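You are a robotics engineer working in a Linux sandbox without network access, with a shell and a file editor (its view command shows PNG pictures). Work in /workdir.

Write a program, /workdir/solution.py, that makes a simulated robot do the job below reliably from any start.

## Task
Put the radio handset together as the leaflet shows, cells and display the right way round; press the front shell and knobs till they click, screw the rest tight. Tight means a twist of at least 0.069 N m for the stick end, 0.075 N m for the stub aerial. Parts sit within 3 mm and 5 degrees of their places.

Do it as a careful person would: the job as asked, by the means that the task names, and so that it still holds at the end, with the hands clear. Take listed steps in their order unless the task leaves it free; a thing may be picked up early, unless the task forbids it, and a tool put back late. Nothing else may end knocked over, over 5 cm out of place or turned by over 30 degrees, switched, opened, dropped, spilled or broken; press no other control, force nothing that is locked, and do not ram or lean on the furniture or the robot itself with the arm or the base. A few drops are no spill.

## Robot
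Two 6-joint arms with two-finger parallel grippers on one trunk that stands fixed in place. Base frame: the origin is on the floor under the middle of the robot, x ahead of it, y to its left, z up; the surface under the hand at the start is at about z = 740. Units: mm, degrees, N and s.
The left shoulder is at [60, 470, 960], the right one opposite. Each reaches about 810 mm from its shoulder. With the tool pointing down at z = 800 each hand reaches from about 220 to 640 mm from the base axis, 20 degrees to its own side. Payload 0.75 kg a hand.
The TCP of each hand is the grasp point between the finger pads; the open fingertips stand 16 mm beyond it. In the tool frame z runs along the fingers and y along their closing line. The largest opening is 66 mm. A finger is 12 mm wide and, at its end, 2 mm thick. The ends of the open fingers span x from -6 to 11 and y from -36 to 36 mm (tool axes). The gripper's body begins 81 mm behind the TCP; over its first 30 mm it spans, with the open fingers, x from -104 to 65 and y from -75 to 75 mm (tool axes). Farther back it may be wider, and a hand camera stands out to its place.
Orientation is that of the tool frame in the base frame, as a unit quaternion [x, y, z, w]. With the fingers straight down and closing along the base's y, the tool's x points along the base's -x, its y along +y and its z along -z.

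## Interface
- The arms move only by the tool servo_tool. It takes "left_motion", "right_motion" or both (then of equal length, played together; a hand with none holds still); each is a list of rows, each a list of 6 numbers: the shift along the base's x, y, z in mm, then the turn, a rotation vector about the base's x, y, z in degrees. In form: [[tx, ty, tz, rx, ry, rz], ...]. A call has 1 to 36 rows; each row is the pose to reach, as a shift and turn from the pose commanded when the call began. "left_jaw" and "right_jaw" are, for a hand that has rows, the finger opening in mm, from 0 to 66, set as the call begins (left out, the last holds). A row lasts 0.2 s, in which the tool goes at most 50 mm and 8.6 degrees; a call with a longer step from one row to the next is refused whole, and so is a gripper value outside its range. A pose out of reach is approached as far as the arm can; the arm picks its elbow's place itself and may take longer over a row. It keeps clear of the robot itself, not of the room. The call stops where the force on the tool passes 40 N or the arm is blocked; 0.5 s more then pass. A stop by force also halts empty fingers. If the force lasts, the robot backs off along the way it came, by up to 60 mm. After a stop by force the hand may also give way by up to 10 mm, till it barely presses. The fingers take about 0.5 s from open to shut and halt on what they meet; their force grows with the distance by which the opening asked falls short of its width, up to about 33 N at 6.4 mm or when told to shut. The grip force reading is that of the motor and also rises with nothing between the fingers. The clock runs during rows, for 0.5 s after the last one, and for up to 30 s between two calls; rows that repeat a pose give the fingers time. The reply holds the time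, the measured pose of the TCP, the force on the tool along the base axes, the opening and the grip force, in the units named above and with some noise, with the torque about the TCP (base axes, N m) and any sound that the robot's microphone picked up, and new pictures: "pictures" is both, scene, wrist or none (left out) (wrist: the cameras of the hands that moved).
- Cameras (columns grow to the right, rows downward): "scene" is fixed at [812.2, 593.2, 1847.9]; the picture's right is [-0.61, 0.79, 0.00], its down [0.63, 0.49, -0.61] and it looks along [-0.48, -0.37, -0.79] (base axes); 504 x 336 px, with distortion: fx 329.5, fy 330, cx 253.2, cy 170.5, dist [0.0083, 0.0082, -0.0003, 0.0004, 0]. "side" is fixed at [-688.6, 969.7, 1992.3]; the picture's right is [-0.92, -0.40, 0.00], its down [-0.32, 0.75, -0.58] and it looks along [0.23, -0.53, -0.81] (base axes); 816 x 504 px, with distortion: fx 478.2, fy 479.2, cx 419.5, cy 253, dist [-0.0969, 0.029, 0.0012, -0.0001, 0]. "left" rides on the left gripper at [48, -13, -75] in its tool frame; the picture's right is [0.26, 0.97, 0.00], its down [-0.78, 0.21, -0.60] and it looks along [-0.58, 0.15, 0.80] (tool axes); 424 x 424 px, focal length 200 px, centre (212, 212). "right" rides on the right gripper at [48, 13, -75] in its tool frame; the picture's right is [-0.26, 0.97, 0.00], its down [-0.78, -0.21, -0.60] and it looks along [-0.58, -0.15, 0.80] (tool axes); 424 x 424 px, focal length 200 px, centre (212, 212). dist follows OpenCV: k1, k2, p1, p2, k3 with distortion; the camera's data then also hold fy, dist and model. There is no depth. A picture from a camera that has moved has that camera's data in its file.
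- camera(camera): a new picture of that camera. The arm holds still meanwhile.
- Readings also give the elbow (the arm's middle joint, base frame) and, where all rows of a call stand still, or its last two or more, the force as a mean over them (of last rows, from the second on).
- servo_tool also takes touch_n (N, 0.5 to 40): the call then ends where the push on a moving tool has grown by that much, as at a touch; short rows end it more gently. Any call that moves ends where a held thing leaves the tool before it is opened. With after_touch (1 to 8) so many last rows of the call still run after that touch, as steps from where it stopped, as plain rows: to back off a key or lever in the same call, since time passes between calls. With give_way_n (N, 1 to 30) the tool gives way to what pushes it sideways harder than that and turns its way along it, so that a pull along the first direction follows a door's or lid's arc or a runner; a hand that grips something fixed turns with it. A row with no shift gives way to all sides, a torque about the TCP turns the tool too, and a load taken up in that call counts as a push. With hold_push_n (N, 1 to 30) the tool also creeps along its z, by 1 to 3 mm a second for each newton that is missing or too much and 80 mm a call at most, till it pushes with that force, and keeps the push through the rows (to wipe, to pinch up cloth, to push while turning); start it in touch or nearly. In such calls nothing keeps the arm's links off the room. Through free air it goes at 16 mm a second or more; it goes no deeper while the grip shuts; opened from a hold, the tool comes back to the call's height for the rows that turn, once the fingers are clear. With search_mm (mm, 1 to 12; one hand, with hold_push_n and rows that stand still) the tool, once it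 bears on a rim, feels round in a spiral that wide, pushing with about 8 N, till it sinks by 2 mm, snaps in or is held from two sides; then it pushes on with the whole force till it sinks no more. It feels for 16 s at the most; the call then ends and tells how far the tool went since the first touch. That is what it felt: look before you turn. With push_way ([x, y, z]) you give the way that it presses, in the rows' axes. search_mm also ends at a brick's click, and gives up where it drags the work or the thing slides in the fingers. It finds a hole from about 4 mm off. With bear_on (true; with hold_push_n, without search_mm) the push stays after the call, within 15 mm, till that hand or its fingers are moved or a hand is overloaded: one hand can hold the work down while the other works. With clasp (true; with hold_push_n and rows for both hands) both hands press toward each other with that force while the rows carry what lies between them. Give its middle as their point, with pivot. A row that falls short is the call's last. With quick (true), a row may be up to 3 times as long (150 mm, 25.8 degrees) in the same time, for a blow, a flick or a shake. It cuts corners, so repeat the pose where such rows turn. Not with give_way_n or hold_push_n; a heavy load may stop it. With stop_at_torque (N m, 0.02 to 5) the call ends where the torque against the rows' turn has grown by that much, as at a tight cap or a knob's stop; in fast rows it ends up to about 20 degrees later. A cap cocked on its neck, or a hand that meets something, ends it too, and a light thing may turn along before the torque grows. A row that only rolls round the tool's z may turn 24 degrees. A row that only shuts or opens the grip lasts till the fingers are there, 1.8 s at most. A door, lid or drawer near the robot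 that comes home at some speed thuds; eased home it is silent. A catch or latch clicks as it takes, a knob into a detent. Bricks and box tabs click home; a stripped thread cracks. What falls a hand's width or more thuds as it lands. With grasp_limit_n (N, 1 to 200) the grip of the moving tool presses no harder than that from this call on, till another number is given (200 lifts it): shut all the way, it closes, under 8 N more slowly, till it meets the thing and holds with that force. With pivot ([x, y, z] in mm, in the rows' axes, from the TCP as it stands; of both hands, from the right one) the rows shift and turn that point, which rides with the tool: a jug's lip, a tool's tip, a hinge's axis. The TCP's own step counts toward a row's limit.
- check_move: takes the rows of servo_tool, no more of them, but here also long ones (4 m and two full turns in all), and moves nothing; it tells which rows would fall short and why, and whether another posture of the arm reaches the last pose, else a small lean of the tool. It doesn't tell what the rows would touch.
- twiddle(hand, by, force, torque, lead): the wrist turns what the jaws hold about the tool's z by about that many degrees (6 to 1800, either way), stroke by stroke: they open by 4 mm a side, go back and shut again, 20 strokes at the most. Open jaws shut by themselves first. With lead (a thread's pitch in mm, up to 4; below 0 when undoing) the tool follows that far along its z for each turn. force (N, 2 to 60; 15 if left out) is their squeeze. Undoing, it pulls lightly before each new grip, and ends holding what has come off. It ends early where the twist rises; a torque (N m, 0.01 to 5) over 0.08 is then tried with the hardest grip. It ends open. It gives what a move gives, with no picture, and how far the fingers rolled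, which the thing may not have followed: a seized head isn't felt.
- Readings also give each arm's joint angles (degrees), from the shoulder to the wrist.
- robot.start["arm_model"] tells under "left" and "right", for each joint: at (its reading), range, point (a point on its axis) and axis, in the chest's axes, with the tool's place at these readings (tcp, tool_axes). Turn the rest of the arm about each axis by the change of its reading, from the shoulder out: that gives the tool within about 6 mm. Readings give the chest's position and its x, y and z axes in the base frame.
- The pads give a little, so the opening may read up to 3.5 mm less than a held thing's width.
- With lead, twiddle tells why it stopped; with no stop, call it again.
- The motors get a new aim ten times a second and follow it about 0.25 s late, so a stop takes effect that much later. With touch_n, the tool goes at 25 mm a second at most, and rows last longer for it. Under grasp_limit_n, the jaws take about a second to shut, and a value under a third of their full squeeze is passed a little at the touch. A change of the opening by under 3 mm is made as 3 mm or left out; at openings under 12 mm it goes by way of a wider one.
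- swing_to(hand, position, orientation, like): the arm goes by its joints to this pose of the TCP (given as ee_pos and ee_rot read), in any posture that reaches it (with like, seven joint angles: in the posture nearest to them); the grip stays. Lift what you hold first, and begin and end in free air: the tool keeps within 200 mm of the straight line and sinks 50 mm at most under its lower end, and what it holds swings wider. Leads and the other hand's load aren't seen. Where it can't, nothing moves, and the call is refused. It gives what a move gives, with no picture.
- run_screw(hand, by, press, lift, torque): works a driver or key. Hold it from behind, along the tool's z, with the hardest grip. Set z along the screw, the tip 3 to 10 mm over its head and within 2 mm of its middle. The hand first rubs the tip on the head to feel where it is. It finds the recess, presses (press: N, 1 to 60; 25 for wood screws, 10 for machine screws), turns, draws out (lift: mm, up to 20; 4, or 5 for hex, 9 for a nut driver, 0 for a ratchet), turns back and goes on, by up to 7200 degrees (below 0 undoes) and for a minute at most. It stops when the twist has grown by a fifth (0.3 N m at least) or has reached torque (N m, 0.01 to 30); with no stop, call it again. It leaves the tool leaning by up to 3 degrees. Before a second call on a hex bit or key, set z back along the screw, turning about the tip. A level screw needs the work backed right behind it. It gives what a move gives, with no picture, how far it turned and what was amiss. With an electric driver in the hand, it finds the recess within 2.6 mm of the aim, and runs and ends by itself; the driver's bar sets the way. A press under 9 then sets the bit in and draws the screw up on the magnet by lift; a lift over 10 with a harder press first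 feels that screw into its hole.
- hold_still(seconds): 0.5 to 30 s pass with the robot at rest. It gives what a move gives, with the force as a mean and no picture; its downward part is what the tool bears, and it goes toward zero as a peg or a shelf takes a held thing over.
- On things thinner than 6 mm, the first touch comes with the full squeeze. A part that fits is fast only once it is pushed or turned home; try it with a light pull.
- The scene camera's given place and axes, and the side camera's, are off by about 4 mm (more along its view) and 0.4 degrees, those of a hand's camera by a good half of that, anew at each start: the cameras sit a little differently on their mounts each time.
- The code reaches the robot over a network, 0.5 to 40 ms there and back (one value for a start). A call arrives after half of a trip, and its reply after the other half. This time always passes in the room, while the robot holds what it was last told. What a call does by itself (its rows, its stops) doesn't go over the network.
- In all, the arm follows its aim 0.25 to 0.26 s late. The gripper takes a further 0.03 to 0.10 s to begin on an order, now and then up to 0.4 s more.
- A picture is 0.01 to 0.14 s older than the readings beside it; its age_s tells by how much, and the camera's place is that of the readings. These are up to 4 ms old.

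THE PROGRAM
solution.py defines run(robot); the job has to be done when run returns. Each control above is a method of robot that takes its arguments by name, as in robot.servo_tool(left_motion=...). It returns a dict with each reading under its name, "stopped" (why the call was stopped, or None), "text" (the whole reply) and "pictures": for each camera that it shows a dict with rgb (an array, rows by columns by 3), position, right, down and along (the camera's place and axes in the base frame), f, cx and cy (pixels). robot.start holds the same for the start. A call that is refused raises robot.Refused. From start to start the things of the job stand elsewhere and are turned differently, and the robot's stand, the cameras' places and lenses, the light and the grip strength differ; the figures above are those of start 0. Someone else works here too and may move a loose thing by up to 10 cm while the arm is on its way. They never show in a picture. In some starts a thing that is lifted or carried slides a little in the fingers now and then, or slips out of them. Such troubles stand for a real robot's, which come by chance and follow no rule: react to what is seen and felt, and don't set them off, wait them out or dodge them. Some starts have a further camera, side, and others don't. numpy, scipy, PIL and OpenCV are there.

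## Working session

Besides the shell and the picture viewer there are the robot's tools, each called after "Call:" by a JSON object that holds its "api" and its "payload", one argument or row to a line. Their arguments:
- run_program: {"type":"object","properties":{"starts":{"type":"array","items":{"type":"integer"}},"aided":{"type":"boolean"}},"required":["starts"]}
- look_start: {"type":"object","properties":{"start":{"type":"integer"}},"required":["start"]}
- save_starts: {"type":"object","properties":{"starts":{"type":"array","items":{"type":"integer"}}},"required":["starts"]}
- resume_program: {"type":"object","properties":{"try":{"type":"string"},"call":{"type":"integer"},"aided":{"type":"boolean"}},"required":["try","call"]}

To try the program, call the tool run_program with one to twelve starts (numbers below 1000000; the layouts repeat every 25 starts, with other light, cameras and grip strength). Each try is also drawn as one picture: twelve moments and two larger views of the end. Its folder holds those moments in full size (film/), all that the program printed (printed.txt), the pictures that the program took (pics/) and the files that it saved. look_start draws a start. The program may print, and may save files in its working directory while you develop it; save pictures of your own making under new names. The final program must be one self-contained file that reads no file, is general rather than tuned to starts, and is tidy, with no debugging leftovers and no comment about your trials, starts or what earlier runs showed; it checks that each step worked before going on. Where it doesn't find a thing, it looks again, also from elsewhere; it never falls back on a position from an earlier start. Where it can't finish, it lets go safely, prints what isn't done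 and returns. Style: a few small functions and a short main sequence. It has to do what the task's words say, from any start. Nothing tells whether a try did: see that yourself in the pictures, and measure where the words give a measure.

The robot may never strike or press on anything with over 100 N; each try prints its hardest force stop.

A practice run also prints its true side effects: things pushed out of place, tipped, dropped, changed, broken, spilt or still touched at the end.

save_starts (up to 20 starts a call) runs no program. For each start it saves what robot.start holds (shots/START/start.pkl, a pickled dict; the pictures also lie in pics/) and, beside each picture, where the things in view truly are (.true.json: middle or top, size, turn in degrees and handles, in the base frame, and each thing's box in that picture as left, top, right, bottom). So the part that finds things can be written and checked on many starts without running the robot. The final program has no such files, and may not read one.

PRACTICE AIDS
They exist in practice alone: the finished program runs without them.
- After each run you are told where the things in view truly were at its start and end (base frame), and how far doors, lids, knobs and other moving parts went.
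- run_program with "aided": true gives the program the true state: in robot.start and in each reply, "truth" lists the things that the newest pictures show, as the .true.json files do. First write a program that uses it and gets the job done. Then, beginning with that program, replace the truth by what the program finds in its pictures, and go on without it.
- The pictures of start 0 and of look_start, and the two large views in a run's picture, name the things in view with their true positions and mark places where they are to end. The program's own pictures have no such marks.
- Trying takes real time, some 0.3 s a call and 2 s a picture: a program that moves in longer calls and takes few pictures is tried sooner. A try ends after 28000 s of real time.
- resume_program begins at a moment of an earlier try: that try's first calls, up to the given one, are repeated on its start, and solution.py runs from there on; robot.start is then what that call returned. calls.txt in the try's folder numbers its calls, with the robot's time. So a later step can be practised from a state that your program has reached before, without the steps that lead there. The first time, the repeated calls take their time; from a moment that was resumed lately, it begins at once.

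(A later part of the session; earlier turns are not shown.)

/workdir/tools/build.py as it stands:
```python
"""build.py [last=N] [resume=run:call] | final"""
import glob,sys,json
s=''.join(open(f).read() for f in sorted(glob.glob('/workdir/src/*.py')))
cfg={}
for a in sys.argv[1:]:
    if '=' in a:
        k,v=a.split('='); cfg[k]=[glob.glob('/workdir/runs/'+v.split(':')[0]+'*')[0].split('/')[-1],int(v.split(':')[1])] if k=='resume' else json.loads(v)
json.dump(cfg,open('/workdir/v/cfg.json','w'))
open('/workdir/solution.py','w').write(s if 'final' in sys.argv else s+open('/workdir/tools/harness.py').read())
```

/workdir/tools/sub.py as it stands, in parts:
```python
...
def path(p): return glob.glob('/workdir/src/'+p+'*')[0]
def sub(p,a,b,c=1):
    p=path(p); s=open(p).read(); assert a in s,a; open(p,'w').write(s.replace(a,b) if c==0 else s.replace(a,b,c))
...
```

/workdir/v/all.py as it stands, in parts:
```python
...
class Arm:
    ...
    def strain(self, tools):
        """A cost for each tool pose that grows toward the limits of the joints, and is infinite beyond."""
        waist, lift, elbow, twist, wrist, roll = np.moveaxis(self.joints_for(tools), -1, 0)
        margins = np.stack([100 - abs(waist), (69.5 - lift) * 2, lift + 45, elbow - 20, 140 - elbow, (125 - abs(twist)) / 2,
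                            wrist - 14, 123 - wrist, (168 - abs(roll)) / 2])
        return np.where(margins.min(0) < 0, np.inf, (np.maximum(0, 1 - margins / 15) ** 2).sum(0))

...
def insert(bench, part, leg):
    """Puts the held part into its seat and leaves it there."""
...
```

```bash
cd /workdir && cat tools/el.py && cat tools/hooks.py && cat tools/brief.py && python tools/el.py 034 2>&1 | tail -30
```

```text
import pickle,glob,re,sys,numpy as np
np.set_printoptions(precision=1,suppress=True,linewidth=150)
A=[]
for d in sorted(sum((glob.glob(f'/workdir/runs/{p}*/') for p in sys.argv[1:]),[])):
    C={n:(k,x) for n,name,st,k,x in pickle.load(open(d+'rec.pkl','rb'))[1]}; cur=[]
    for l in open(d+'log.txt'):
        m=re.match(r"\[(\d+)\]\s+move \['straddle'\] \[(.*?)\] F",l)
        if m:
            k,x=C[int(m.group(1))]; h='left' if 'left_motion' in k else 'right'; J=np.delete(x[h+'_joint angles'],2)
            cur.append((J[2],J[1],*np.array(m.group(2).split(),float)[:3]))
        elif cur: c=np.array(cur); A.append((c[-1,0],c[-1,1],len(c),abs(c[:,4]).max(),np.linalg.norm(c[-1,2:]),c[:,4].min())); cur=[]
A=np.array(A)
for a,b in zip((15,24,28,32,36,40,45,50,60,80),(24,28,32,36,40,45,50,60,80,150)):
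    s=A[(A[:,0]>=a)&(A[:,0]<b)]
    if len(s): print(a,b,len(s),'lift',s[:,1].mean().round(),'calls',s[:,2].mean().round(1),'max z err mean/max',s[:,3].mean().round(1),s[:,3].max(),'final',s[:,4].mean().round(1),s[:,4].max().round(1),'deepest',s[:,5].min())
for n_ in ('survey','get_bearings','look_around','travel','put_down','check_hole','insert','sinks_in','let_go','approach','straddle','take_hold','lift','check_seat','free_hands','seek_handset','press_home','screw_home','hover','park'): hook(n_)
hook('take_stock', after=lambda r,b,v: say('stock', b.mat[:3,3], [p.kind.name for p in b.parts if p.frame is None]))
hook('move_on', before=checkpoint); hook('fasten', before=checkpoint); hook('recover', before=checkpoint)
hook('seek', before=lambda b,p: say('SEEK'), after=lambda r,b,p: say('  found', brief(p.frame), p.seated, versus(p,p.frame)))
hook('plan', after=lambda L,b,p: say(f' plan {L.arm.name} cost {L.cost:.1f} final {L.final} w {L.width} open {L.opening} tilt {tilt(p.frame@L.grip):.0f}/{tilt(L.target@L.grip):.0f} from', brief(p.frame), 'to', brief(L.target)))
hook('track', after=lambda r,b,p,v: say('  track', brief(r), 'moved', step_between(p.frame,r), 'q %.2f'%quality([v],p.kind.shape,r[None],nearby(b.things(p),r[:3,3],80))[0], versus(p,r)))
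def _hb(b,*a): DEV['before']=b.shell.frame
hook('track_handset', before=_hb, after=lambda r,b,*a: say('  handset moved', step_between(DEV['before'],b.shell.frame)))
hook('track_in_hand', after=lambda r,p,v,h: say('  in hand moved', step_between(h,r)))
hook('touch_stud', after=lambda r,a,h,e: say('  EXCESS %.1f'%r))
hook('sinks_in', after=lambda r,p,a,h: say('  sinks', r, step_between(h,a.tool)))
hook('shows_seated', after=lambda r,b,p,v: say('  shows seated', r, versus(p,p.frame)))
hook('tighten', after=lambda r,a,t: say('  tighten', r, a.twist, versus(DEV['part'],DEV['part'].frame)))
_bd,_roll=Arm.bear_down,Arm.roll
def bear_down(a,t,f):
    try: _bd(a,t,f)
    finally: say('    press',f,step_between(a.taken_at,a.tool)[:3],a.reply[a.name+'_contact_force'])
def roll(a,t,**k):
    try: _roll(a,t,**k)
    finally: say('    roll %.0f'%t,a.tool[:3,3],'T',a.twist,versus(DEV['part'],DEV['part'].frame))
Arm.bear_down,Arm.roll=bear_down,roll
hook('look_over', after=lambda r,b,ps: say('INSPECT doubts', [p.kind.name for p in ps if p.in_doubt]))
hook('seat_votes', after=lambda r,b,ps,v: say('  votes', r))
hook('look_at_seat')
_fr=Arm.feel_round
def feel_round(a,w):
    t=a.tool
    try: return _fr(a,w)
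    finally: say('    FEEL', step_between(t,a.tool), a.reply[a.name+'_contact_force'], str(a.reply['stopped'])[28:120])
Arm.feel_round=feel_round
"""brief.py RUN : one line per start + mishaps"""
import sys,glob,re
for d in sorted(glob.glob(f'/workdir/runs/{sys.argv[1]}*')):
    L=open(d+'/log.txt').read().split('\n'); part=''; out=[]
    for l in L:
        m=re.match(r'\[(\d+)\] == part (\d+) (.*) real',l)
        if m: part=m.group(2)+' '+m.group(3)
        if 'MISHAP' in l or 'Error' in l or 'crack' in l or 'thud' in l: out.append('   '+part+': '+l[:105].replace('MISHAP ','').replace('move_on/',''))
    s='\n'.join(L); ok=open(d+'/printed.txt').read()
    print(d.split('/')[-1], 'DONE' if 'put together' in ok else 'FAIL at '+part, 'miss', s.count('sinks False'), re.findall(r'calls.*',ok)[-1:])
    if len(sys.argv)<3: print('\n'.join(out[:6])) if out else 0
24 28 4 lift 70.0 calls 7.5 max z err mean/max 7.6 17.3 final 2.9 8.7 deepest -8.2
28 32 10 lift 68.0 calls 3.5 max z err mean/max 6.0 30.8 final 2.6 15.8 deepest -9.4
32 36 12 lift 67.0 calls 4.0 max z err mean/max 4.8 16.1 final 2.6 18.3 deepest -16.1
36 40 11 lift 65.0 calls 3.8 max z err mean/max 2.5 5.0 final 1.1 2.0 deepest -4.9
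40 45 13 lift 64.0 calls 2.9 max z err mean/max 2.2 4.6 final 1.3 2.1 deepest -4.6
45 50 14 lift 60.0 calls 2.5 max z err mean/max 1.7 3.3 final 1.1 1.9 deepest -3.3
50 60 21 lift 55.0 calls 2.6 max z err mean/max 1.5 2.9 final 1.0 1.7 deepest -2.2
60 80 122 lift 48.0 calls 2.6 max z err mean/max 1.3 5.9 final 1.1 2.4 deepest -5.9
80 150 183 lift 31.0 calls 2.5 max z err mean/max 1.1 11.9 final 0.9 2.0 deepest -11.9
```

```bash
cd /workdir && cat tools/sub.py && python - <<'E'
import sys; sys.path.insert(0,'tools')
from sub import *
sub('e','''        return np.where(margins.min(0) < 0, np.inf, (np.maximum(0, 1 - margins / 15) ** 2).sum(0))''',
'''        costs = (np.maximum(0, 1 - margins / 15) ** 2).sum(0) + (np.maximum(0, 42 - elbow) / 7) ** 2
        return np.where(margins.min(0) < 0, np.inf, costs)''')
sub('e','''A cost for each tool pose that grows toward the limits of the joints, and is infinite beyond.''','''A cost for each tool pose that grows toward a straight elbow and the joints' limits, and is infinite beyond.''')
E
python tools/lint.py; python tools/build.py; cat tools/harness.py
```

```text
import glob,re
def path(p): return glob.glob('/workdir/src/'+p+'*')[0]
def sub(p,a,b,c=1):
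    p=path(p); s=open(p).read(); assert a in s,a; open(p,'w').write(s.replace(a,b) if c==0 else s.replace(a,b,c))
def fn(p,name,new):
    """replace top-level def/class or method `name` (with its indentation) by new text"""
    p=path(p); s=open(p).read()
    m=re.search(r'^( *)(def|class) '+name+r'\b.*\n(?:\1 .*\n|\n)*',s,re.M); assert m,name
    old=m.group(0); tail=old[len(old.rstrip('\n')):]
    open(p,'w').write(s[:m.start()]+(new.strip('\n')+tail if new else '')+s[m.end():])
1834 lines; long: [248, 610, 612, 1198, 1223, 1230]


# ================================================================ DEV HARNESS
import os, pickle, sys, time, traceback, json, copyreg
np.set_printoptions(linewidth=200, suppress=True, precision=1)
CFG = json.load(open('/workdir/v/cfg.json'))
KINDS = {k.name: k for k in CLEAREST_FIRST + [BACK]}
LOG = open('log.txt', 'w'); DEV = dict(n=0, views=[], calls=[], stack=[], part=None, t0=time.time())
_print = print
def print(*a, **k):
    if str(a[0]).startswith(("Stopped", "The handset", "calls")) or "Error" in str(a[0]): _print(*a, **k)
def say(*a): _print(f"[{DEV['n']}]", *a, file=LOG, flush=True)
class Rec:
    def __init__(s, r): s.r = r; s.start = r.start; s.Refused = r.Refused
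    def __getattr__(s, n):
        def f(**k):
            x = getattr(s.r, n)(**k); DEV['n'] += 1
            DEV['calls'].append((DEV['n'], n, '/'.join(DEV['stack']), k, {q: y for q, y in x.items() if q not in ('pictures',)}))
            if x.get('truth'): DEV['truth'] = x['truth']
            if x.get('stopped'): say('   STOP', x['stopped'][:150])
            for q in x:
                if 'sound' in q or 'hear' in q: say('   SOUND', q, x[q])
            return x
        return f
def state(b):
    return dict(arms=[{k: v for k, v in vars(a).items() if k not in ('robot', 'reply', 'other')} for a in b.arms],
                parts=[{k: (tuple(v._replace(arm=None)) if k == 'leg' and v else v) for k, v in vars(p).items() if k not in ('kind', 'seat', 'entry', 'fixing', 'torque', 'travel')} for p in [b.shell] + b.parts], mat=b.mat)
def restore(b, s):
    for a, d in zip(b.arms, s['arms']): vars(a).update(d)
    for p, d in zip([b.shell] + b.parts, s['parts']):
        vars(p).update(d)
        if p.leg: p.leg = Leg(*p.leg)._replace(arm=b.left)
        if 'fast' not in d: p.fast = p.seated and p.fixing != SET
    b.mat = s['mat']
def brief(f): return f"{f[:3,3]} tilt {np.degrees(np.arccos(np.clip(f[2,2],-1,1))):.0f}"
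def versus(part, frame):
    key = {'front shell': 'front', 'potentiometer': 'potent', 'stick end': 'stick end', 'back shell': 'back', 'radio module': 'radio'}.get(part.kind.name, part.kind.name.split()[-1])
    c = part.kind.shape.corners; cen = apply(frame, ((c.max(0) + c.min(0)) / 2)[None])[0]
    ts = [t for t in DEV.get('truth', []) if key in t['name'] and 'centre' in t]
    if not ts: return ''
    t = min(ts, key=lambda t: norm(cen - t['centre'])); return f"truth err {cen - t['centre']} tilt {t['tilt']} yaw {t['yaw']}"
def hook(name, before=None, after=None):
    f = globals()[name]
    def g(*a, **k):
        DEV['stack'].append(name)
        try:
            if before: before(*a, **k)
            r = f(*a, **k)
            if after: after(r, *a, **k)
            return r
        except Mishap as e:
            if not getattr(e, 'told', 0): e.told = 1; say('MISHAP', '/'.join(DEV['stack']), e)
            raise
        finally: DEV['stack'].pop()
    globals()[name] = g
_look = Arm.look
def look(a, *r, **k):
    v = _look(a, *r, **k); b = DEV['bench']
    DEV['views'].append(dict(n=DEV['n'], tag='/'.join(DEV['stack']), arm=a.name, joints=v.joints, opening=v.opening, shade=v.shade, png=cv2.imencode('.png', v.rgb)[1],
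        part=([b.shell] + b.parts).index(DEV['part']) if DEV['part'] else -1, state=pickle.loads(pickle.dumps(state(b))), truth=DEV.get('truth'), held=a.held))
    return v
Arm.look = look
_move = Arm.move
def move(a, target, *r, **k):
    try: _move(a, target, *r, **k)
    finally: say('    move', DEV['stack'][-1:], step_between(target, a.tool), 'F', a.reply[a.name + '_contact_force'], 'w', a.opening)
Arm.move = move
class Done(Exception): pass
def checkpoint(b, part):
    DEV['part'] = part; i = ([b.shell] + b.parts).index(part)
    os.makedirs('ck', exist_ok=True); pickle.dump(state(b), open(f"ck/{DEV['n']}.pkl", 'wb'))
    if DEV.get('bd') is not b.backdrop: DEV['bd'] = b.backdrop; np.savez_compressed('ck/backdrop', b.backdrop)
    say(f"== part {i} {part.kind.name} real {time.time() - DEV['t0']:.0f}s cpu {time.process_time():.0f}s")
    if i > CFG.get('last', 99): raise Done
exec(open('/workdir/tools/hooks.py').read())
_run, _init = run, Bench.__init__
def init(b, robot):
    _init(b, robot); DEV['bench'] = b
    if CFG.get('resume'):
        d, n = CFG['resume']; restore(b, pickle.load(open(f'/workdir/runs/{d}/ck/{n}.pkl', 'rb'))); DEV['n'] = n
        b.backdrop = np.load(f'/workdir/runs/{d}/ck/backdrop.npz')['arr_0']
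        for name in ('survey', 'get_bearings', 'take_stock'):
            def once(*a, name=name, f=globals()[name]): globals()[name] = f
            globals()[name] = once
Bench.__init__ = init
def run(robot):
    try: _run(Rec(robot))
    except Done: pass
    except Exception: say(traceback.format_exc()); print(traceback.format_exc().strip().split("\n")[-1][:150])
    pickle.dump((DEV['views'], DEV['calls']), open('rec.pkl', 'wb'))
    say('END'); print(f"calls {DEV['n']} real {time.time() - DEV['t0']:.0f}s cpu {time.process_time():.0f}s")
```

Call:
{"api": "run_program", "payload": {
  "starts": [412,414,415,416,417,418,421,422,423,424,402,419],
  "aided": true
}}

```text
start 412: the program ran to its end; ended at 970 s after 502 calls; force stops 0; side effects: none; picture: runs/035_start412/film.png
truly, at the start (base frame, mm): handset cell middle [316.0, 334.0, 763.0], turned -156.0 degrees; handset cell middle [327.0, 235.0, 763.0], turned 28.0 degrees; radio module middle [321.0, -223.0, 763.0], turned -62.0 degrees; display unit middle [336.0, -93.0, 767.0], turned 17.0 degrees; toggle switch middle [511.0, -101.0, 778.0], turned 141.0 degrees; toggle switch middle [634.0, -292.0, 764.0], turned -25.0 degrees; toggle switch middle [287.0, -118.0, 764.0], turned -137.0 degrees; toggle switch middle [594.0, -308.0, 764.0], turned 0.0 degrees; potentiometer middle [326.0, -313.0, 760.0], turned -94.0 degrees; stick gimbal middle [600.0, 16.0, 779.0], turned 156.0 degrees; potentiometer middle [507.0, -137.0, 774.0], turned -1.0 degrees; stick gimbal middle [629.0, 151.0, 773.0], turned 98.0 degrees; trim knob middle [360.0, -209.0, 761.0], turned -90.0 degrees; stick end middle [460.0, -130.0, 761.0], turned 15.0 degrees; trim knob middle [379.0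, -288.0, 761.0], turned 71.0 degrees; stick end middle [278.0, -67.0, 747.0], turned -108.0 degrees
truly, at the end (base frame, mm): handset cell middle [576.0, 499.0, 755.0], turned 90.0 degrees; handset cell middle [577.0, 593.0, 760.0], turned 89.0 degrees; radio module middle [510.0, 547.0, 758.0], turned -91.0 degrees; display unit middle [546.0, 546.0, 762.0], turned 89.0 degrees; toggle switch middle [477.0, 473.0, 768.0], turned 178.0 degrees; toggle switch middle [431.0, 169.0, 778.0], turned -60.0 degrees; toggle switch middle [287.0, -118.0, 764.0], turned -137.0 degrees; toggle switch middle [594.0, -308.0, 764.0], turned 0.0 degrees; potentiometer middle [326.0, -313.0, 760.0], turned -94.0 degrees; stick gimbal middle [411.0, 452.0, 765.0], turned -73.0 degrees; potentiometer middle [507.0, -137.0, 774.0], turned -1.0 degrees; stick gimbal middle [633.0, 149.0, 772.0], turned 95.0 degrees; trim knob middle [360.0, -209.0, 761.0], turned -90.0 degrees; stick end middle [461.0, -126.0, 761.0], turned -1.0 degrees; trim knob middle [379.0, -288.0, 761.0], turned 71.0 degrees; stick end middle [278.0, -67.0, 747.0], turned -108.0 degrees
Stopped: gave up on the yellow toggle. Not done: yellow toggle, green toggle, white toggle, potentiometer, potentiometer, red gimbal, blue gimbal, front shell, knob, knob, stick end, stick end, aerial
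calls 502 real 986s cpu 59s

start 414: the program ran to its end; ended at 1786 s after 948 calls; force stops 0; side effects: none; picture: runs/035_start414/film.png
truly, at the start (base frame, mm): handset cell middle [428.0, 335.0, 749.0], turned 47.0 degrees; handset cell middle [365.0, 153.0, 763.0], turned 90.0 degrees; radio module middle [351.0, -104.0, 763.0], turned 153.0 degrees; display unit middle [299.0, -381.0, 753.0], turned -178.0 degrees; toggle switch middle [324.0, -235.0, 778.0], turned -81.0 degrees; toggle switch middle [324.0, -304.0, 778.0], turned 168.0 degrees; toggle switch middle [368.0, -212.0, 778.0], turned -41.0 degrees; toggle switch middle [409.0, -355.0, 764.0], turned 108.0 degrees; potentiometer middle [316.0, 4.0, 774.0], turned 25.0 degrees; stick gimbal middle [597.0, -182.0, 779.0], turned 18.0 degrees; potentiometer middle [289.0, -133.0, 760.0], turned -57.0 degrees; stick gimbal middle [645.0, -289.0, 772.0], turned -43.0 degrees; trim knob middle [356.0, -168.0, 761.0], turned -36.0 degrees; stick end middle [273.0, -198.0, 747.0], turned 119.0 degrees; trim knob middle [360.0, -306.0, 761.0], turned -90.0 degrees; stick end middle [288.0, -90.0, 747.0], turned -162.0 degrees
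truly, at the end (base frame, mm): handset cell middle [464.0, 533.0, 753.0], turned -179.0 degrees; handset cell middle [370.0, 532.0, 753.0], turned -180.0 degrees; radio module middle [418.0, 465.0, 753.0], turned -179.0 degrees; display unit middle [417.0, 501.0, 757.0], turned -179.0 degrees; toggle switch middle [492.0, 434.0, 768.0], turned 91.0 degrees; toggle switch middle [469.0, 434.0, 768.0], turned -179.0 degrees; toggle switch middle [368.0, 433.0, 768.0], turned 90.0 degrees; toggle switch middle [345.0, 433.0, 768.0], turned -179.0 degrees; potentiometer middle [441.0, 434.0, 764.0], turned -89.0 degrees; stick gimbal middle [470.0, 480.0, 769.0], turned 91.0 degrees; potentiometer middle [396.0, 433.0, 764.0], turned 1.0 degrees; stick gimbal middle [366.0, 479.0, 769.0], turned 91.0 degrees; trim knob middle [441.0, 434.0, 783.0], turned -80.0 degrees; trim knob middle [396.0, 433.0, 783.0], turned -170.0 degrees; stick end middle [470.0, 480.0, 795.0], turned -102.0 degrees; handset front shell middle [418.0, 487.0, 771.0], turned -179.0 degrees
The handset is put together.
calls 948 real 1858s cpu 79s

start 415: the program ran to its end; ended at 1697 s after 998 calls; force stops 0; side effects: none; picture: runs/035_start415/film.png
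truly, at the start (base frame, mm): handset cell middle [467.0, 281.0, 749.0], turned -18.0 degrees; handset cell middle [376.0, 103.0, 763.0], turned 103.0 degrees; radio module middle [468.0, -407.0, 758.0], turned 127.0 degrees; display unit middle [395.0, 15.0, 767.0], turned -63.0 degrees; toggle switch middle [571.0, -185.0, 778.0], turned -113.0 degrees; toggle switch middle [325.0, -231.0, 764.0], turned -35.0 degrees; toggle switch middle [608.0, -428.0, 764.0], turned 106.0 degrees; toggle switch middle [399.0, -422.0, 764.0], turned -84.0 degrees; potentiometer middle [387.0, -50.0, 774.0], turned -22.0 degrees; stick gimbal middle [681.0, -338.0, 773.0], turned 174.0 degrees; potentiometer middle [334.0, -187.0, 747.0], turned -4.0 degrees; stick gimbal middle [606.0, -267.0, 779.0], turned -2.0 degrees; trim knob middle [420.0, -304.0, 761.0], turned -122.0 degrees; stick end middle [499.0, -241.0, 761.0], turned 43.0 degrees; trim knob middle [410.0, -356.0, 761.0], turned -90.0 degrees; stick end middle [477.0, -329.0, 761.0], turned -63.0 degrees
truly, at the end (base frame, mm): handset cell middle [523.0, 391.0, 753.0], turned 21.0 degrees; handset cell middle [435.0, 359.0, 753.0], turned 21.0 degrees; radio module middle [455.0, 437.0, 753.0], turned 21.0 degrees; display unit middle [468.0, 404.0, 757.0], turned 21.0 degrees; toggle switch middle [374.0, 441.0, 768.0], turned 21.0 degrees; toggle switch middle [396.0, 450.0, 768.0], turned 21.0 degrees; toggle switch middle [490.0, 485.0, 768.0], turned 111.0 degrees; toggle switch middle [512.0, 494.0, 768.0], turned -69.0 degrees; potentiometer middle [423.0, 459.0, 764.0], turned -69.0 degrees; stick gimbal middle [411.0, 406.0, 769.0], turned -159.0 degrees; potentiometer middle [464.0, 475.0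, 764.0], turned -69.0 degrees; stick gimbal middle [508.0, 443.0, 769.0], turned -159.0 degrees; trim knob middle [420.0, -304.0, 761.0], turned -122.0 degrees; stick end middle [498.0, -240.0, 761.0], turned 43.0 degrees; trim knob middle [410.0, -356.0, 761.0], turned -90.0 degrees; stick end middle [476.0, -330.0, 761.0], turned -63.0 degrees
Stopped: gave up on the front shell. Not done: front shell, knob, knob, stick end, stick end, aerial
calls 998 real 1573s cpu 193s

start 416: the program ran to its end; ended at 1882 s after 1081 calls; force stops 0; side effects: none; picture: runs/035_start416/film.png
truly, at the start (base frame, mm): handset cell middle [430.0, 232.0, 749.0], turned -176.0 degrees; handset cell middle [338.0, 104.0, 749.0], turned 102.0 degrees; radio module middle [537.0, -275.0, 763.0], turned -66.0 degrees; display unit middle [347.0, -293.0, 762.0], turned 7.0 degrees; toggle switch middle [391.0, -192.0, 778.0], turned 151.0 degrees; toggle switch middle [410.0, -116.0, 778.0], turned -128.0 degrees; toggle switch middle [419.0, -460.0, 764.0], turned 106.0 degrees; toggle switch middle [363.0, -238.0, 778.0], turned 10.0 degrees; potentiometer middle [562.0, -234.0, 774.0], turned 10.0 degrees; stick gimbal middle [707.0, -417.0, 765.0], turned 102.0 degrees; potentiometer middle [514.0, -483.0, 760.0], turned -31.0 degrees; stick gimbal middle [674.0, -160.0, 775.0], turned -19.0 degrees; trim knob middle [410.0, -312.0, 761.0], turned 32.0 degrees; stick end middle [422.0, 9.0, 761.0], turned 10.0 degrees; trim knob middle [424.0, -373.0, 761.0], turned -123.0 degrees; stick end middle [345.0, -402.0, 747.0], turned -106.0 degrees
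truly, at the end (base frame, mm): handset cell middle [436.0, 310.0, 753.0], turned 16.0 degrees; handset cell middle [527.0, 336.0, 753.0], turned 16.0 degrees; radio module middle [463.0, 387.0, 753.0], turned -164.0 degrees; display unit middle [473.0, 353.0, 757.0], turned 16.0 degrees; toggle switch middle [383.0, 397.0, 768.0], turned 107.0 degrees; toggle switch middle [406.0, 404.0, 768.0], turned 16.0 degrees; toggle switch middle [502.0, 432.0, 768.0], turned 106.0 degrees; toggle switch middle [525.0, 438.0, 768.0], turned 106.0 degrees; potentiometer middle [433.0, 412.0, 764.0], turned 106.0 degrees; stick gimbal middle [417.0, 359.0, 769.0], turned -74.0 degrees; potentiometer middle [475.0, 424.0, 764.0], turned -74.0 degrees; stick gimbal middle [517.0, 388.0, 769.0], turned -74.0 degrees; trim knob middle [410.0, -312.0, 761.0], turned 32.0 degrees; stick end middle [422.0, 8.0, 761.0], turned 10.0 degrees; trim knob middle [424.0, -373.0, 761.0], turned -123.0 degrees; stick end middle [345.0, -402.0, 747.0], turned -106.0 degrees
Stopped: gave up on the front shell. Not done: front shell, knob, knob, stick end, stick end, aerial
calls 1081 real 1673s cpu 197s

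start 417: the program ran to its end; ended at 1709 s after 894 calls; force stops 0; side effects: none; picture: runs/035_start417/film.png
truly, at the start (base frame, mm): handset cell middle [391.0, 444.0, 749.0], turned 12.0 degrees; handset cell middle [365.0, 253.0, 763.0], turned 90.0 degrees; radio module middle [291.0, -73.0, 756.0], turned -51.0 degrees; display unit middle [477.0, -90.0, 767.0], turned 145.0 degrees; toggle switch middle [441.0, -270.0, 764.0], turned -160.0 degrees; toggle switch middle [518.0, -179.0, 778.0], turned -100.0 degrees; toggle switch middle [321.0, -32.0, 778.0], turned -13.0 degrees; toggle switch middle [355.0, 149.0, 778.0], turned -159.0 degrees; potentiometer middle [278.0, 118.0, 760.0], turned 167.0 degrees; stick gimbal middle [630.0, -159.0, 773.0], turned -7.0 degrees; potentiometer middle [292.0, -134.0, 760.0], turned -123.0 degrees; stick gimbal middle [626.0, 54.0, 774.0], turned -170.0 degrees; trim knob middle [359.0, -171.0, 761.0], turned -123.0 degrees; stick end middle [272.0, 347.0, 747.0], turned -154.0 degrees; trim knob middle [366.0, -296.0, 747.0], turned 61.0 degrees; stick end middle [298.0, 274.0, 747.0], turned 78.0 degrees
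truly, at the end (base frame, mm): handset cell middle [453.0, 633.0, 753.0], turned 179.0 degrees; handset cell middle [358.0, 634.0, 753.0], turned 179.0 degrees; radio module middle [404.0, 567.0, 753.0], turned 179.0 degrees; display unit middle [405.0, 603.0, 757.0], turned 179.0 degrees; toggle switch middle [477.0, 533.0, 768.0], turned 88.0 degrees; toggle switch middle [454.0, 534.0, 768.0], turned 89.0 degrees; toggle switch middle [353.0, 536.0, 768.0], turned 179.0 degrees; toggle switch middle [329.0, 537.0, 768.0], turned 179.0 degrees; potentiometer middle [425.0, 534.0, 764.0], turned 89.0 degrees; stick gimbal middle [457.0, 580.0, 769.0], turned -1.0 degrees; potentiometer middle [381.0, 536.0, 764.0], turned -1.0 degrees; stick gimbal middle [352.0, 582.0, 769.0], turned 89.0 degrees; trim knob middle [425.0, 534.0, 783.0], turned -93.0 degrees; stick end middle [457.0, 580.0, 795.0], turned 125.0 degrees; trim knob middle [381.0, 536.0, 783.0], turned -100.0 degrees; stick end middle [352.0, 582.0, 795.0], turned 46.0 degrees
The handset is put together.
calls 894 real 1764s cpu 78s

start 418: the program ran to its end; ended at 1755 s after 935 calls; force stops 0; side effects: none; picture: runs/035_start418/film.png
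truly, at the start (base frame, mm): handset cell middle [378.0, 296.0, 763.0], turned 163.0 degrees; handset cell middle [379.0, 226.0, 763.0], turned -72.0 degrees; radio module middle [530.0, -307.0, 757.0], turned -82.0 degrees; display unit middle [438.0, -104.0, 767.0], turned -99.0 degrees; toggle switch middle [582.0, -144.0, 778.0], turned -39.0 degrees; toggle switch middle [325.0, -151.0, 764.0], turned -81.0 degrees; toggle switch middle [325.0, -59.0, 764.0], turned -46.0 degrees; toggle switch middle [479.0, -198.0, 778.0], turned -62.0 degrees; potentiometer middle [338.0, 14.0, 760.0], turned 92.0 degrees; stick gimbal middle [658.0, -188.0, 779.0], turned 135.0 degrees; potentiometer middle [553.0, -347.0, 760.0], turned -55.0 degrees; stick gimbal middle [656.0, -67.0, 779.0], turned -4.0 degrees; trim knob middle [402.0, -248.0, 761.0], turned 34.0 degrees; stick end middle [333.0, 158.0, 747.0], turned -140.0 degrees; stick end middle [325.0, 206.0, 747.0], turned -142.0 degrees; handset front shell middle [547.0, 282.0, 773.0], turned 60.0 degrees
truly, at the end (base frame, mm): handset cell middle [383.0, 569.0, 753.0], turned -90.0 degrees; handset cell middle [383.0, 475.0, 753.0], turned -90.0 degrees; radio module middle [450.0, 522.0, 753.0], turned 90.0 degrees; display unit middle [414.0, 522.0, 757.0], turned -90.0 degrees; toggle switch middle [482.0, 597.0, 768.0], turned -90.0 degrees; toggle switch middle [482.0, 572.0, 768.0], turned -90.0 degrees; toggle switch middle [482.0, 472.0, 768.0], turned -180.0 degrees; toggle switch middle [482.0, 448.0, 768.0], turned -180.0 degrees; potentiometer middle [482.0, 544.0, 764.0], turned 90.0 degrees; stick gimbal middle [436.0, 574.0, 769.0], turned -90.0 degrees; stick gimbal middle [436.0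, 470.0, 769.0], turned 90.0 degrees; trim knob middle [482.0, 544.0, 783.0], turned -97.0 degrees; stick end middle [436.0, 574.0, 795.0], turned -133.0 degrees; trim knob middle [482.0, 501.0, 783.0], turned -24.0 degrees; stick end middle [436.0, 470.0, 795.0], turned 1.0 degrees; handset front shell middle [428.0, 522.0, 771.0], turned -90.0 degrees
The handset is put together.
calls 935 real 1818s cpu 85s

start 421: the program ran to its end; ended at 1796 s after 950 calls; force stops 0; side effects: none; picture: runs/035_start421/film.png
truly, at the start (base frame, mm): handset cell middle [324.0, 331.0, 749.0], turned -23.0 degrees; handset cell middle [330.0, 130.0, 763.0], turned 119.0 degrees; radio module middle [325.0, -54.0, 763.0], turned 13.0 degrees; display unit middle [448.0, 100.0, 767.0], turned 0.0 degrees; toggle switch middle [380.0, -175.0, 778.0], turned 159.0 degrees; toggle switch middle [481.0, -223.0, 778.0], turned -76.0 degrees; toggle switch middle [335.0, -343.0, 778.0], turned -40.0 degrees; toggle switch middle [273.0, -241.0, 764.0], turned -99.0 degrees; potentiometer middle [456.0, -335.0, 774.0], turned -136.0 degrees; stick gimbal middle [625.0, -265.0, 775.0], turned 50.0 degrees; potentiometer middle [501.0, -264.0, 774.0], turned 93.0 degrees; stick gimbal middle [636.0, -32.0, 772.0], turned 8.0 degrees; trim knob middle [369.0, -269.0, 761.0], turned 38.0 degrees; stick end middle [321.0, -110.0, 761.0], turned -29.0 degrees; trim knob middle [374.0, -316.0, 761.0], turned -59.0 degrees; stick end middle [319.0, -167.0, 761.0], turned 24.0 degrees
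truly, at the end (base frame, mm): handset cell middle [346.0, 543.0, 753.0], turned 177.0 degrees; radio module middle [390.0, 475.0, 753.0], turned -3.0 degrees; display unit middle [391.0, 510.0, 757.0], turned 177.0 degrees; toggle switch middle [462.0, 439.0, 768.0], turned -93.0 degrees; toggle switch middle [438.0, 440.0, 768.0], turned 177.0 degrees; toggle switch middle [338.0, 445.0, 768.0], turned 177.0 degrees; toggle switch middle [314.0, 447.0, 768.0], turned 177.0 degrees; potentiometer middle [410.0, 441.0, 764.0], turned -92.0 degrees; stick gimbal middle [442.0, 486.0, 769.0], turned 87.0 degrees; potentiometer middle [366.0, 443.0, 764.0], turned -93.0 degrees; stick gimbal middle [338.0, 491.0, 769.0], turned -93.0 degrees; trim knob middle [410.0, 441.0, 783.0], turned 168.0 degrees; stick end middle [442.0, 486.0, 795.0], turned 127.0 degrees; trim knob middle [366.0, 443.0, 783.0], turned 20.0 degrees; stick end middle [338.0, 491.0, 795.0], turned 164.0 degrees; handset front shell middle [391.0, 496.0, 771.0], turned 177.0 degrees
The handset is put together.
calls 950 real 1936s cpu 91s

start 422: the program ran to its end; ended at 1681 s after 900 calls; force stops 0; side effects: none; picture: runs/035_start422/film.png
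truly, at the start (base frame, mm): handset cell middle [364.0, 362.0, 749.0], turned 154.0 degrees; handset cell middle [325.0, 189.0, 763.0], turned -69.0 degrees; radio module middle [414.0, -166.0, 763.0], turned -139.0 degrees; display unit middle [341.0, -99.0, 767.0], turned -84.0 degrees; toggle switch middle [500.0, -187.0, 778.0], turned -166.0 degrees; toggle switch middle [328.0, -228.0, 778.0], turned -21.0 degrees; toggle switch middle [290.0, -171.0, 764.0], turned -157.0 degrees; toggle switch middle [467.0, -196.0, 778.0], turned 39.0 degrees; potentiometer middle [458.0, -343.0, 774.0], turned -161.0 degrees; stick gimbal middle [557.0, -215.0, 779.0], turned 45.0 degrees; potentiometer middle [347.0, 64.0, 774.0], turned 134.0 degrees; stick gimbal middle [606.0, 7.0, 779.0], turned -81.0 degrees; trim knob middle [360.0, -259.0, 761.0], turned -90.0 degrees; trim knob middle [369.0, -368.0, 748.0], turned 28.0 degrees; stick end middle [351.0, -171.0, 761.0], turned 85.0 degrees; handset front shell middle [505.0, 202.0, 773.0], turned -90.0 degrees
truly, at the end (base frame, mm): handset cell middle [461.0, 547.0, 753.0], turned -179.0 degrees; radio module middle [415.0, 480.0, 753.0], turned 1.0 degrees; display unit middle [414.0, 516.0, 757.0], turned -179.0 degrees; toggle switch middle [489.0, 449.0, 768.0], turned 91.0 degrees; toggle switch middle [465.0, 448.0, 768.0], turned 1.0 degrees; toggle switch middle [365.0, 447.0, 768.0], turned 1.0 degrees; toggle switch middle [341.0, 447.0, 768.0], turned 91.0 degrees; potentiometer middle [393.0, 448.0, 764.0], turned 91.0 degrees; stick gimbal middle [466.0, 494.0, 769.0], turned 1.0 degrees; potentiometer middle [437.0, 448.0, 764.0], turned -90.0 degrees; stick gimbal middle [362.0, 493.0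, 769.0], turned 1.0 degrees; trim knob middle [393.0, 448.0, 783.0], turned -64.0 degrees; stick end middle [466.0, 494.0, 795.0], turned -23.0 degrees; trim knob middle [437.0, 448.0, 783.0], turned 16.0 degrees; handset front shell middle [414.0, 502.0, 771.0], turned -179.0 degrees; stub aerial middle [415.0, 416.0, 809.0], turned -33.0 degrees
The handset is put together.
calls 900 real 1820s cpu 80s

start 423: the program ran to its end; ended at 1996 s after 1030 calls; force stops 0; side effects: none; picture: runs/035_start423/film.png
truly, at the start (base frame, mm): handset cell middle [387.0, 339.0, 749.0], turned -5.0 degrees; handset cell middle [303.0, 200.0, 761.0], turned 178.0 degrees; radio module middle [455.0, -301.0, 763.0], turned -89.0 degrees; display unit middle [495.0, -175.0, 767.0], turned 90.0 degrees; toggle switch middle [341.0, -381.0, 764.0], turned 28.0 degrees; toggle switch middle [389.0, -260.0, 778.0], turned -177.0 degrees; toggle switch middle [438.0, -140.0, 778.0], turned -126.0 degrees; toggle switch middle [525.0, -400.0, 764.0], turned -80.0 degrees; potentiometer middle [400.0, -377.0, 760.0], turned 105.0 degrees; stick gimbal middle [579.0, -304.0, 779.0], turned -74.0 degrees; potentiometer middle [404.0, -142.0, 774.0], turned 94.0 degrees; stick gimbal middle [634.0, -144.0, 772.0], turned 84.0 degrees; trim knob middle [360.0, -259.0, 761.0], turned -90.0 degrees; stick end middle [400.0, 200.0, 761.0], turned 36.0 degrees; trim knob middle [360.0, -306.0, 761.0], turned -90.0 degrees; stick end middle [512.0, -274.0, 761.0], turned -53.0 degrees
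truly, at the end (base frame, mm): handset cell middle [471.0, 526.0, 753.0], turned 178.0 degrees; handset cell middle [377.0, 529.0, 753.0], turned 178.0 degrees; radio module middle [421.0, 461.0, 753.0], turned 178.0 degrees; display unit middle [423.0, 497.0, 757.0], turned 178.0 degrees; toggle switch middle [495.0, 427.0, 768.0], turned 178.0 degrees; toggle switch middle [471.0, 427.0, 768.0], turned 88.0 degrees; toggle switch middle [371.0, 430.0, 768.0], turned 178.0 degrees; toggle switch middle [347.0, 431.0, 768.0], turned 178.0 degrees; potentiometer middle [398.0, 430.0, 764.0], turned -92.0 degrees; stick gimbal middle [474.0, 473.0, 769.0], turned -92.0 degrees; potentiometer middle [443.0, 428.0, 764.0], turned -92.0 degrees; stick gimbal middle [370.0, 476.0, 769.0], turned -2.0 degrees; trim knob middle [443.0, 428.0, 783.0], turned -134.0 degrees; stick end middle [370.0, 476.0, 795.0], turned 16.0 degrees; trim knob middle [398.0, 430.0, 783.0], turned -156.0 degrees; stick end middle [474.0, 473.0, 795.0], turned 114.0 degrees
The handset is put together.
calls 1030 real 2009s cpu 96s

start 424: the program ran to its end; ended at 1820 s after 963 calls; force stops 0; side effects: none; picture: runs/035_start424/film.png
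truly, at the start (base frame, mm): handset cell middle [506.0, 348.0, 763.0], turned -88.0 degrees; handset cell middle [417.0, 282.0, 763.0], turned -161.0 degrees; radio module middle [402.0, -59.0, 759.0], turned -60.0 degrees; display unit middle [571.0, -165.0, 767.0], turned -71.0 degrees; toggle switch middle [433.0, 122.0, 778.0], turned -144.0 degrees; toggle switch middle [675.0, -269.0, 764.0], turned -84.0 degrees; toggle switch middle [426.0, 28.0, 778.0], turned 62.0 degrees; toggle switch middle [621.0, -240.0, 778.0], turned 109.0 degrees; potentiometer middle [637.0, -277.0, 760.0], turned 26.0 degrees; stick gimbal middle [724.0, -209.0, 775.0], turned -136.0 degrees; potentiometer middle [429.0, -148.0, 774.0], turned 151.0 degrees; stick gimbal middle [671.0, -117.0, 779.0], turned 9.0 degrees; trim knob middle [460.0, -159.0, 761.0], turned -90.0 degrees; handset front shell middle [605.0, 302.0, 773.0], turned -90.0 degrees; stub aerial middle [595.0, -210.0, 794.0], turned -90.0 degrees; orange crew t-shirt middle [549.0, -500.0, 770.0], its own corners (two of the hem, then the upper outer ends) [[471.0, -479.0, 742.0], [537.0, -529.0, 745.0], [536.0, -586.0, 741.0], [493.0, -411.0, 741.0]], the middle of its top edge [647.0, -525.0, 749.0], 18% lying open
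truly, at the end (base frame, mm): handset cell middle [556.0, 501.0, 753.0], turned 91.0 degrees; handset cell middle [555.0, 595.0, 753.0], turned 91.0 degrees; radio module middle [489.0, 547.0, 753.0], turned -89.0 degrees; display unit middle [525.0, 548.0, 757.0], turned 91.0 degrees; toggle switch middle [458.0, 473.0, 768.0], turned 91.0 degrees; toggle switch middle [457.0, 497.0, 768.0], turned -89.0 degrees; toggle switch middle [456.0, 597.0, 768.0], turned 91.0 degrees; toggle switch middle [455.0, 621.0, 768.0], turned -179.0 degrees; potentiometer middle [456.0, 569.0, 764.0], turned 91.0 degrees; stick gimbal middle [503.0, 495.0, 769.0], turned -179.0 degrees; potentiometer middle [457.0, 525.0, 764.0], turned 91.0 degrees; stick gimbal middle [502.0, 600.0, 769.0], turned 91.0 degrees; trim knob middle [457.0, 525.0, 783.0], turned 90.0 degrees; stick end middle [503.0, 495.0, 796.0], turned 55.0 degrees; trim knob middle [456.0, 569.0, 783.0], turned 12.0 degrees; stick end middle [502.0, 600.0, 795.0], turned -20.0 degrees
The handset is put together.
calls 963 real 1882s cpu 85s

start 402: the program ran to its end; ended at 2079 s after 1073 calls; force stops 0; side effects: none; picture: runs/035_start402/film.png
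truly, at the start (base frame, mm): handset cell middle [383.0, 492.0, 749.0], turned -31.0 degrees; handset cell middle [316.0, 293.0, 763.0], turned -126.0 degrees; radio module middle [316.0, -56.0, 763.0], turned -101.0 degrees; display unit middle [534.0, -277.0, 754.0], turned 161.0 degrees; toggle switch middle [334.0, 142.0, 778.0], turned 81.0 degrees; toggle switch middle [282.0, 6.0, 764.0], turned 135.0 degrees; toggle switch middle [419.0, -75.0, 778.0], turned -21.0 degrees; toggle switch middle [496.0, -149.0, 778.0], turned 177.0 degrees; potentiometer middle [427.0, 208.0, 774.0], turned 94.0 degrees; stick gimbal middle [551.0, -130.0, 779.0], turned 52.0 degrees; potentiometer middle [391.0, -294.0, 760.0], turned 147.0 degrees; stick gimbal middle [603.0, 54.0, 779.0], turned 85.0 degrees; trim knob middle [382.0, -207.0, 761.0], turned -115.0 degrees; stick end middle [293.0, 51.0, 749.0], turned 166.0 degrees; trim knob middle [382.0, -267.0, 748.0], turned -13.0 degrees; stick end middle [369.0, 346.0, 761.0], turned 20.0 degrees
truly, at the end (base frame, mm): handset cell middle [553.0, 559.0, 753.0], turned 45.0 degrees; handset cell middle [487.0, 492.0, 753.0], turned 46.0 degrees; radio module middle [472.0, 572.0, 753.0], turned -134.0 degrees; display unit middle [498.0, 547.0, 757.0], turned 45.0 degrees; toggle switch middle [398.0, 542.0, 768.0], turned 136.0 degrees; toggle switch middle [414.0, 559.0, 768.0], turned -44.0 degrees; toggle switch middle [485.0, 631.0, 768.0], turned 46.0 degrees; toggle switch middle [501.0, 648.0, 768.0], turned 135.0 degrees; potentiometer middle [434.0, 579.0, 764.0], turned 136.0 degrees; stick gimbal middle [446.0, 526.0, 769.0], turned -44.0 degrees; potentiometer middle [465.0, 611.0, 764.0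], turned -45.0 degrees; stick gimbal middle [519.0, 600.0, 769.0], turned 46.0 degrees; trim knob middle [434.0, 579.0, 783.0], turned -1.0 degrees; stick end middle [446.0, 526.0, 795.0], turned -108.0 degrees; trim knob middle [465.0, 611.0, 783.0], turned 34.0 degrees; stick end middle [519.0, 600.0, 796.0], turned 24.0 degrees
The handset is put together.
calls 1073 real 2094s cpu 93s

start 419: the program ran to its end; ended at 2014 s after 1106 calls; force stops 0; side effects: none; picture: runs/035_start419/film.png
truly, at the start (base frame, mm): handset cell middle [460.0, 185.0, 763.0], turned 176.0 degrees; handset cell middle [390.0, 87.0, 749.0], turned 75.0 degrees; radio module middle [633.0, -476.0, 752.0], turned 140.0 degrees; display unit middle [595.0, -275.0, 767.0], turned 90.0 degrees; toggle switch middle [399.0, -64.0, 764.0], turned 56.0 degrees; toggle switch middle [431.0, -217.0, 778.0], turned -145.0 degrees; toggle switch middle [386.0, -290.0, 764.0], turned -111.0 degrees; toggle switch middle [694.0, -473.0, 764.0], turned 13.0 degrees; potentiometer middle [509.0, -311.0, 774.0], turned 176.0 degrees; stick gimbal middle [676.0, -394.0, 779.0], turned 106.0 degrees; potentiometer middle [545.0, -267.0, 774.0], turned 162.0 degrees; stick gimbal middle [687.0, -301.0, 779.0], turned 11.0 degrees; trim knob middle [460.0, -359.0, 761.0], turned -90.0 degrees; stick end middle [504.0, 140.0, 761.0], turned 58.0 degrees; trim knob middle [427.0, -465.0, 748.0], turned 4.0 degrees; stick end middle [434.0, -3.0, 761.0], turned 13.0 degrees
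truly, at the end (base frame, mm): handset cell middle [432.0, 325.0, 753.0], turned -90.0 degrees; handset cell middle [432.0, 419.0, 753.0], turned -90.0 degrees; radio module middle [499.0, 371.0, 753.0], turned -91.0 degrees; display unit middle [463.0, 371.0, 757.0], turned -90.0 degrees; toggle switch middle [532.0, 445.0, 768.0], turned 180.0 degrees; toggle switch middle [532.0, 421.0, 768.0], turned -91.0 degrees; toggle switch middle [531.0, 321.0, 768.0], turned 179.0 degrees; toggle switch middle [531.0, 297.0, 768.0], turned 0.0 degrees; potentiometer middle [531.0, 349.0, 764.0], turned 89.0 degrees; stick gimbal middle [485.0, 423.0, 769.0], turned 179.0 degrees; potentiometer middle [531.0, 393.0, 764.0], turned -90.0 degrees; stick gimbal middle [485.0, 319.0, 769.0], turned 179.0 degrees; trim knob middle [460.0, -358.0, 761.0], turned -90.0 degrees; trim knob middle [427.0, -465.0, 748.0], turned 4.0 degrees; handset front shell middle [605.0, 103.0, 773.0], turned -90.0 degrees; stub aerial middle [595.0, -410.0, 794.0], turned -90.0 degrees
Stopped: gave up on the front shell. Not done: front shell, knob, knob, stick end, stick end, aerial
calls 1106 real 1871s cpu 237s
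```

```bash
cd /workdir; python tools/brief.py 035; grep -h EXCESS runs/035*/log.txt | wc -l
```

```text
035_start402 DONE miss 9 ['calls 1073 real 2094s cpu 93s']
   3 cell: [105] approach/track it is not where it was
   12 blue gimbal: [436] look_over/seat_votes/track_handset the handset is not where it was
   15 knob: [643] insert it does not go into its seat
035_start412 FAIL at 6 yellow toggle miss 2 ['calls 502 real 986s cpu 59s']
035_start414 DONE miss 0 ['calls 948 real 1858s cpu 79s']
   11 red gimbal: [397] put_down/travel stopped in row 10 (right hand): the held thing left the tool; the co
035_start415 FAIL at 13 front shell miss 0 ['calls 998 real 1573s cpu 193s']
   13 front shell: [464] plan no way to take it
   13 front shell: [478] plan no way to take it
   13 front shell: [490] plan no way to take it
   13 front shell: [553] plan no way to take it
   13 front shell: [616] plan no way to take it
   13 front shell: [679] plan no way to take it
035_start416 FAIL at 13 front shell miss 1 ['calls 1081 real 1673s cpu 197s']
   0 back shell: [58] take_hold the fingers are 8.4 mm apart
   2 cell: [127] insert/travel stopped in row 23 (left hand): the held thing left the tool; the comma
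   13 front shell: [548] plan no way to take it
   13 front shell: [560] plan no way to take it
   13 front shell: [572] plan no way to take it
   13 front shell: [636] plan no way to take it
035_start417 DONE miss 0 ['calls 894 real 1764s cpu 78s']
   14 knob: [468] approach/track it is not where it was
035_start418 DONE miss 1 ['calls 935 real 1818s cpu 85s']
   0 back shell: [71] put_down/travel stopped in row 32 (left hand): the held thing left the tool; the comm
   0 back shell: [77] recover/seek_handset/track_handset the handset is not where it was
035_start419 FAIL at 13 front shell miss 1 ['calls 1106 real 1871s cpu 237s']
   0 back shell: [65] put_down/travel stopped in row 11 (left hand): the held thing left the tool; the comm
   0 back shell: [72] recover/seek_handset/track_handset the handset is not where it was
   8 white toggle: [329] put_down the fingers are 4.9 mm apart
   13 front shell: [583] plan no way to take it
   13 front shell: [597] plan no way to take it
   13 front shell: [609] plan no way to take it
035_start421 DONE miss 3 ['calls 950 real 1936s cpu 91s']
035_start422 DONE miss 0 ['calls 900 real 1820s cpu 80s']
035_start423 DONE miss 2 ['calls 1030 real 2009s cpu 96s']
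   5 red toggle: [218] insert/travel stopped in row 25 (left hand): the held thing left the tool; the comma
035_start424 DONE miss 1 ['calls 963 real 1882s cpu 85s']
   1 radio module: [113] approach/track it is not where it was
55
```

```bash
cd /workdir && cat tools/s.sh; for s in 415 416 419; do grep -n "== part 13" -A14 runs/035_start$s/log.txt | head -22 | cut -c1-190; done
```

```text
awk -v a=$2 -v b=$3 '{n=substr($1,2)+0} n>=a && n<=b' /workdir/runs/${1/_/_start}/log.txt | grep -vE "${5:-^$}" | sed "s/  */ /g; s/move \['\([a-z_]*\)'\]/\1/" | cut -c1-${4:-130}
396:[464] == part 13 front shell real 901s cpu 55s
397-[464] MISHAP move_on/plan no way to take it
398:[464] == part 13 front shell real 901s cpu 55s
399-[465]     move ['free_hands'] [-0.8 -0.4  0.1 -0.1 -0.   0. ] F [-0.1, 0.8, -2.4] w 66.1
400-[466]     move ['free_hands'] [-0.2 -0.1  1.9  0.  -0.1 -0.1] F [-1.0, 0.0, -2.8] w 66.1
401-[468]   handset moved [ 0.3 -0.3  0.  -0.  -0.1  0. ]
402-[468] SEEK
403-[478]   found [560.2 150.1 754. ] tilt 0 False 
404:[478] == part 13 front shell real 919s cpu 56s
405-[478] MISHAP move_on/plan no way to take it
406:[478] == part 13 front shell real 919s cpu 57s
407-[480]   handset moved [ 0.  -0.3 -0.   0.2 -0.1 -0.2]
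408-[480] SEEK
409-[490]   found [560.4 150.5 754.2] tilt 0 False 
410:[490] == part 13 front shell real 940s cpu 62s
411-[490] MISHAP move_on/plan no way to take it
412:[490] == part 13 front shell real 941s cpu 63s
413-[492]   handset moved [-0.1  0.6 -0.3  0.2  0.   0.1]
414-[492] SEEK
415-[553] stock [515.3 -71.8 754. ] []
416-[553]   found [560.  149.7 754.3] tilt 0 False 
417:[553] == part 13 front shell real 1017s cpu 78s
448:[548] == part 13 front shell real 1015s cpu 62s
449-[548] MISHAP move_on/plan no way to take it
450:[548] == part 13 front shell real 1015s cpu 63s
451-[550]   handset moved [-0.1 -0.  -0.1  0.1  0.1  0. ]
452-[550] SEEK
453-[560]   found [553.7  55.5 753.3] tilt 0 False truth err [ 5.6 -0.4 -0.5] tilt 0 yaw -178.0
454:[560] == part 13 front shell real 1030s cpu 64s
455-[560] MISHAP move_on/plan no way to take it
456:[560] == part 13 front shell real 1031s cpu 64s
457-[562]   handset moved [ 0.4  0.6  0.1 -0.4  0.  -0.1]
458-[562] SEEK
459-[572]   found [553.8  55.5 753.3] tilt 0 False truth err [ 5.6 -0.5 -0.6] tilt 0 yaw -178.0
460:[572] == part 13 front shell real 1051s cpu 68s
461-[572] MISHAP move_on/plan no way to take it
462:[572] == part 13 front shell real 1051s cpu 69s
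463-[574]   handset moved [-0.7 -0.1 -0.4 -0.1 -0.3  0.1]
464-[574] SEEK
465-[636] stock [ 515.9 -120.3  754. ] []
466-[636]   found [553.5  55.4 753.5] tilt 0 False truth err [ 5.5 -0.6 -0.4] tilt 0 yaw -178.0
467:[636] == part 13 front shell real 1122s cpu 83s
468-[636] MISHAP move_on/plan no way to take it
469:[636] == part 13 front shell real 1123s cpu 83s
468:[583] == part 13 front shell real 1156s cpu 79s
469-[583] MISHAP move_on/plan no way to take it
470:[583] == part 13 front shell real 1157s cpu 80s
471-[584]     move ['free_hands'] [-0.1 -0.3  1.3 -0.4  0.   0.1] F [-1.2, 0.5, -2.0] w 66.1
472-[585]     move ['free_hands'] [-1.  -0.5  0.3 -0.4 -0.3  0.2] F [-0.6, 1.4, -2.1] w 66.1
473-[587]   handset moved [-0.   0.1  0.   0.1  0.1  0. ]
474-[587] SEEK
475-[597]   found [607.3 102.3 753.6] tilt 0 False truth err [ 2.2 -0.7 -0.3] tilt 0 yaw -90.0
476:[597] == part 13 front shell real 1174s cpu 81s
477-[597] MISHAP move_on/plan no way to take it
478:[597] == part 13 front shell real 1174s cpu 81s
479-[599]   handset moved [ 0.1 -0.2  0.1 -0.3  0.  -0. ]
480-[599] SEEK
481-[609]   found [607.1 102.3 753.6] tilt 0 False truth err [ 2.1 -0.7 -0.3] tilt 0 yaw -90.0
482:[609] == part 13 front shell real 1193s cpu 84s
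483-[609] MISHAP move_on/plan no way to take it
484:[609] == part 13 front shell real 1193s cpu 85s
485-[611]   handset moved [ 0.3 -0.4 -0.4  0.2 -0.2 -0.1]
486-[611] SEEK
487-[672] stock [ 562.2 -120.   754. ] []
488-[672]   found [607.4 101.9 753.6] tilt 0 False truth err [ 2.3 -1.1 -0.2] tilt 0 yaw -90.0
489:[672] == part 13 front shell real 1275s cpu 103s
```

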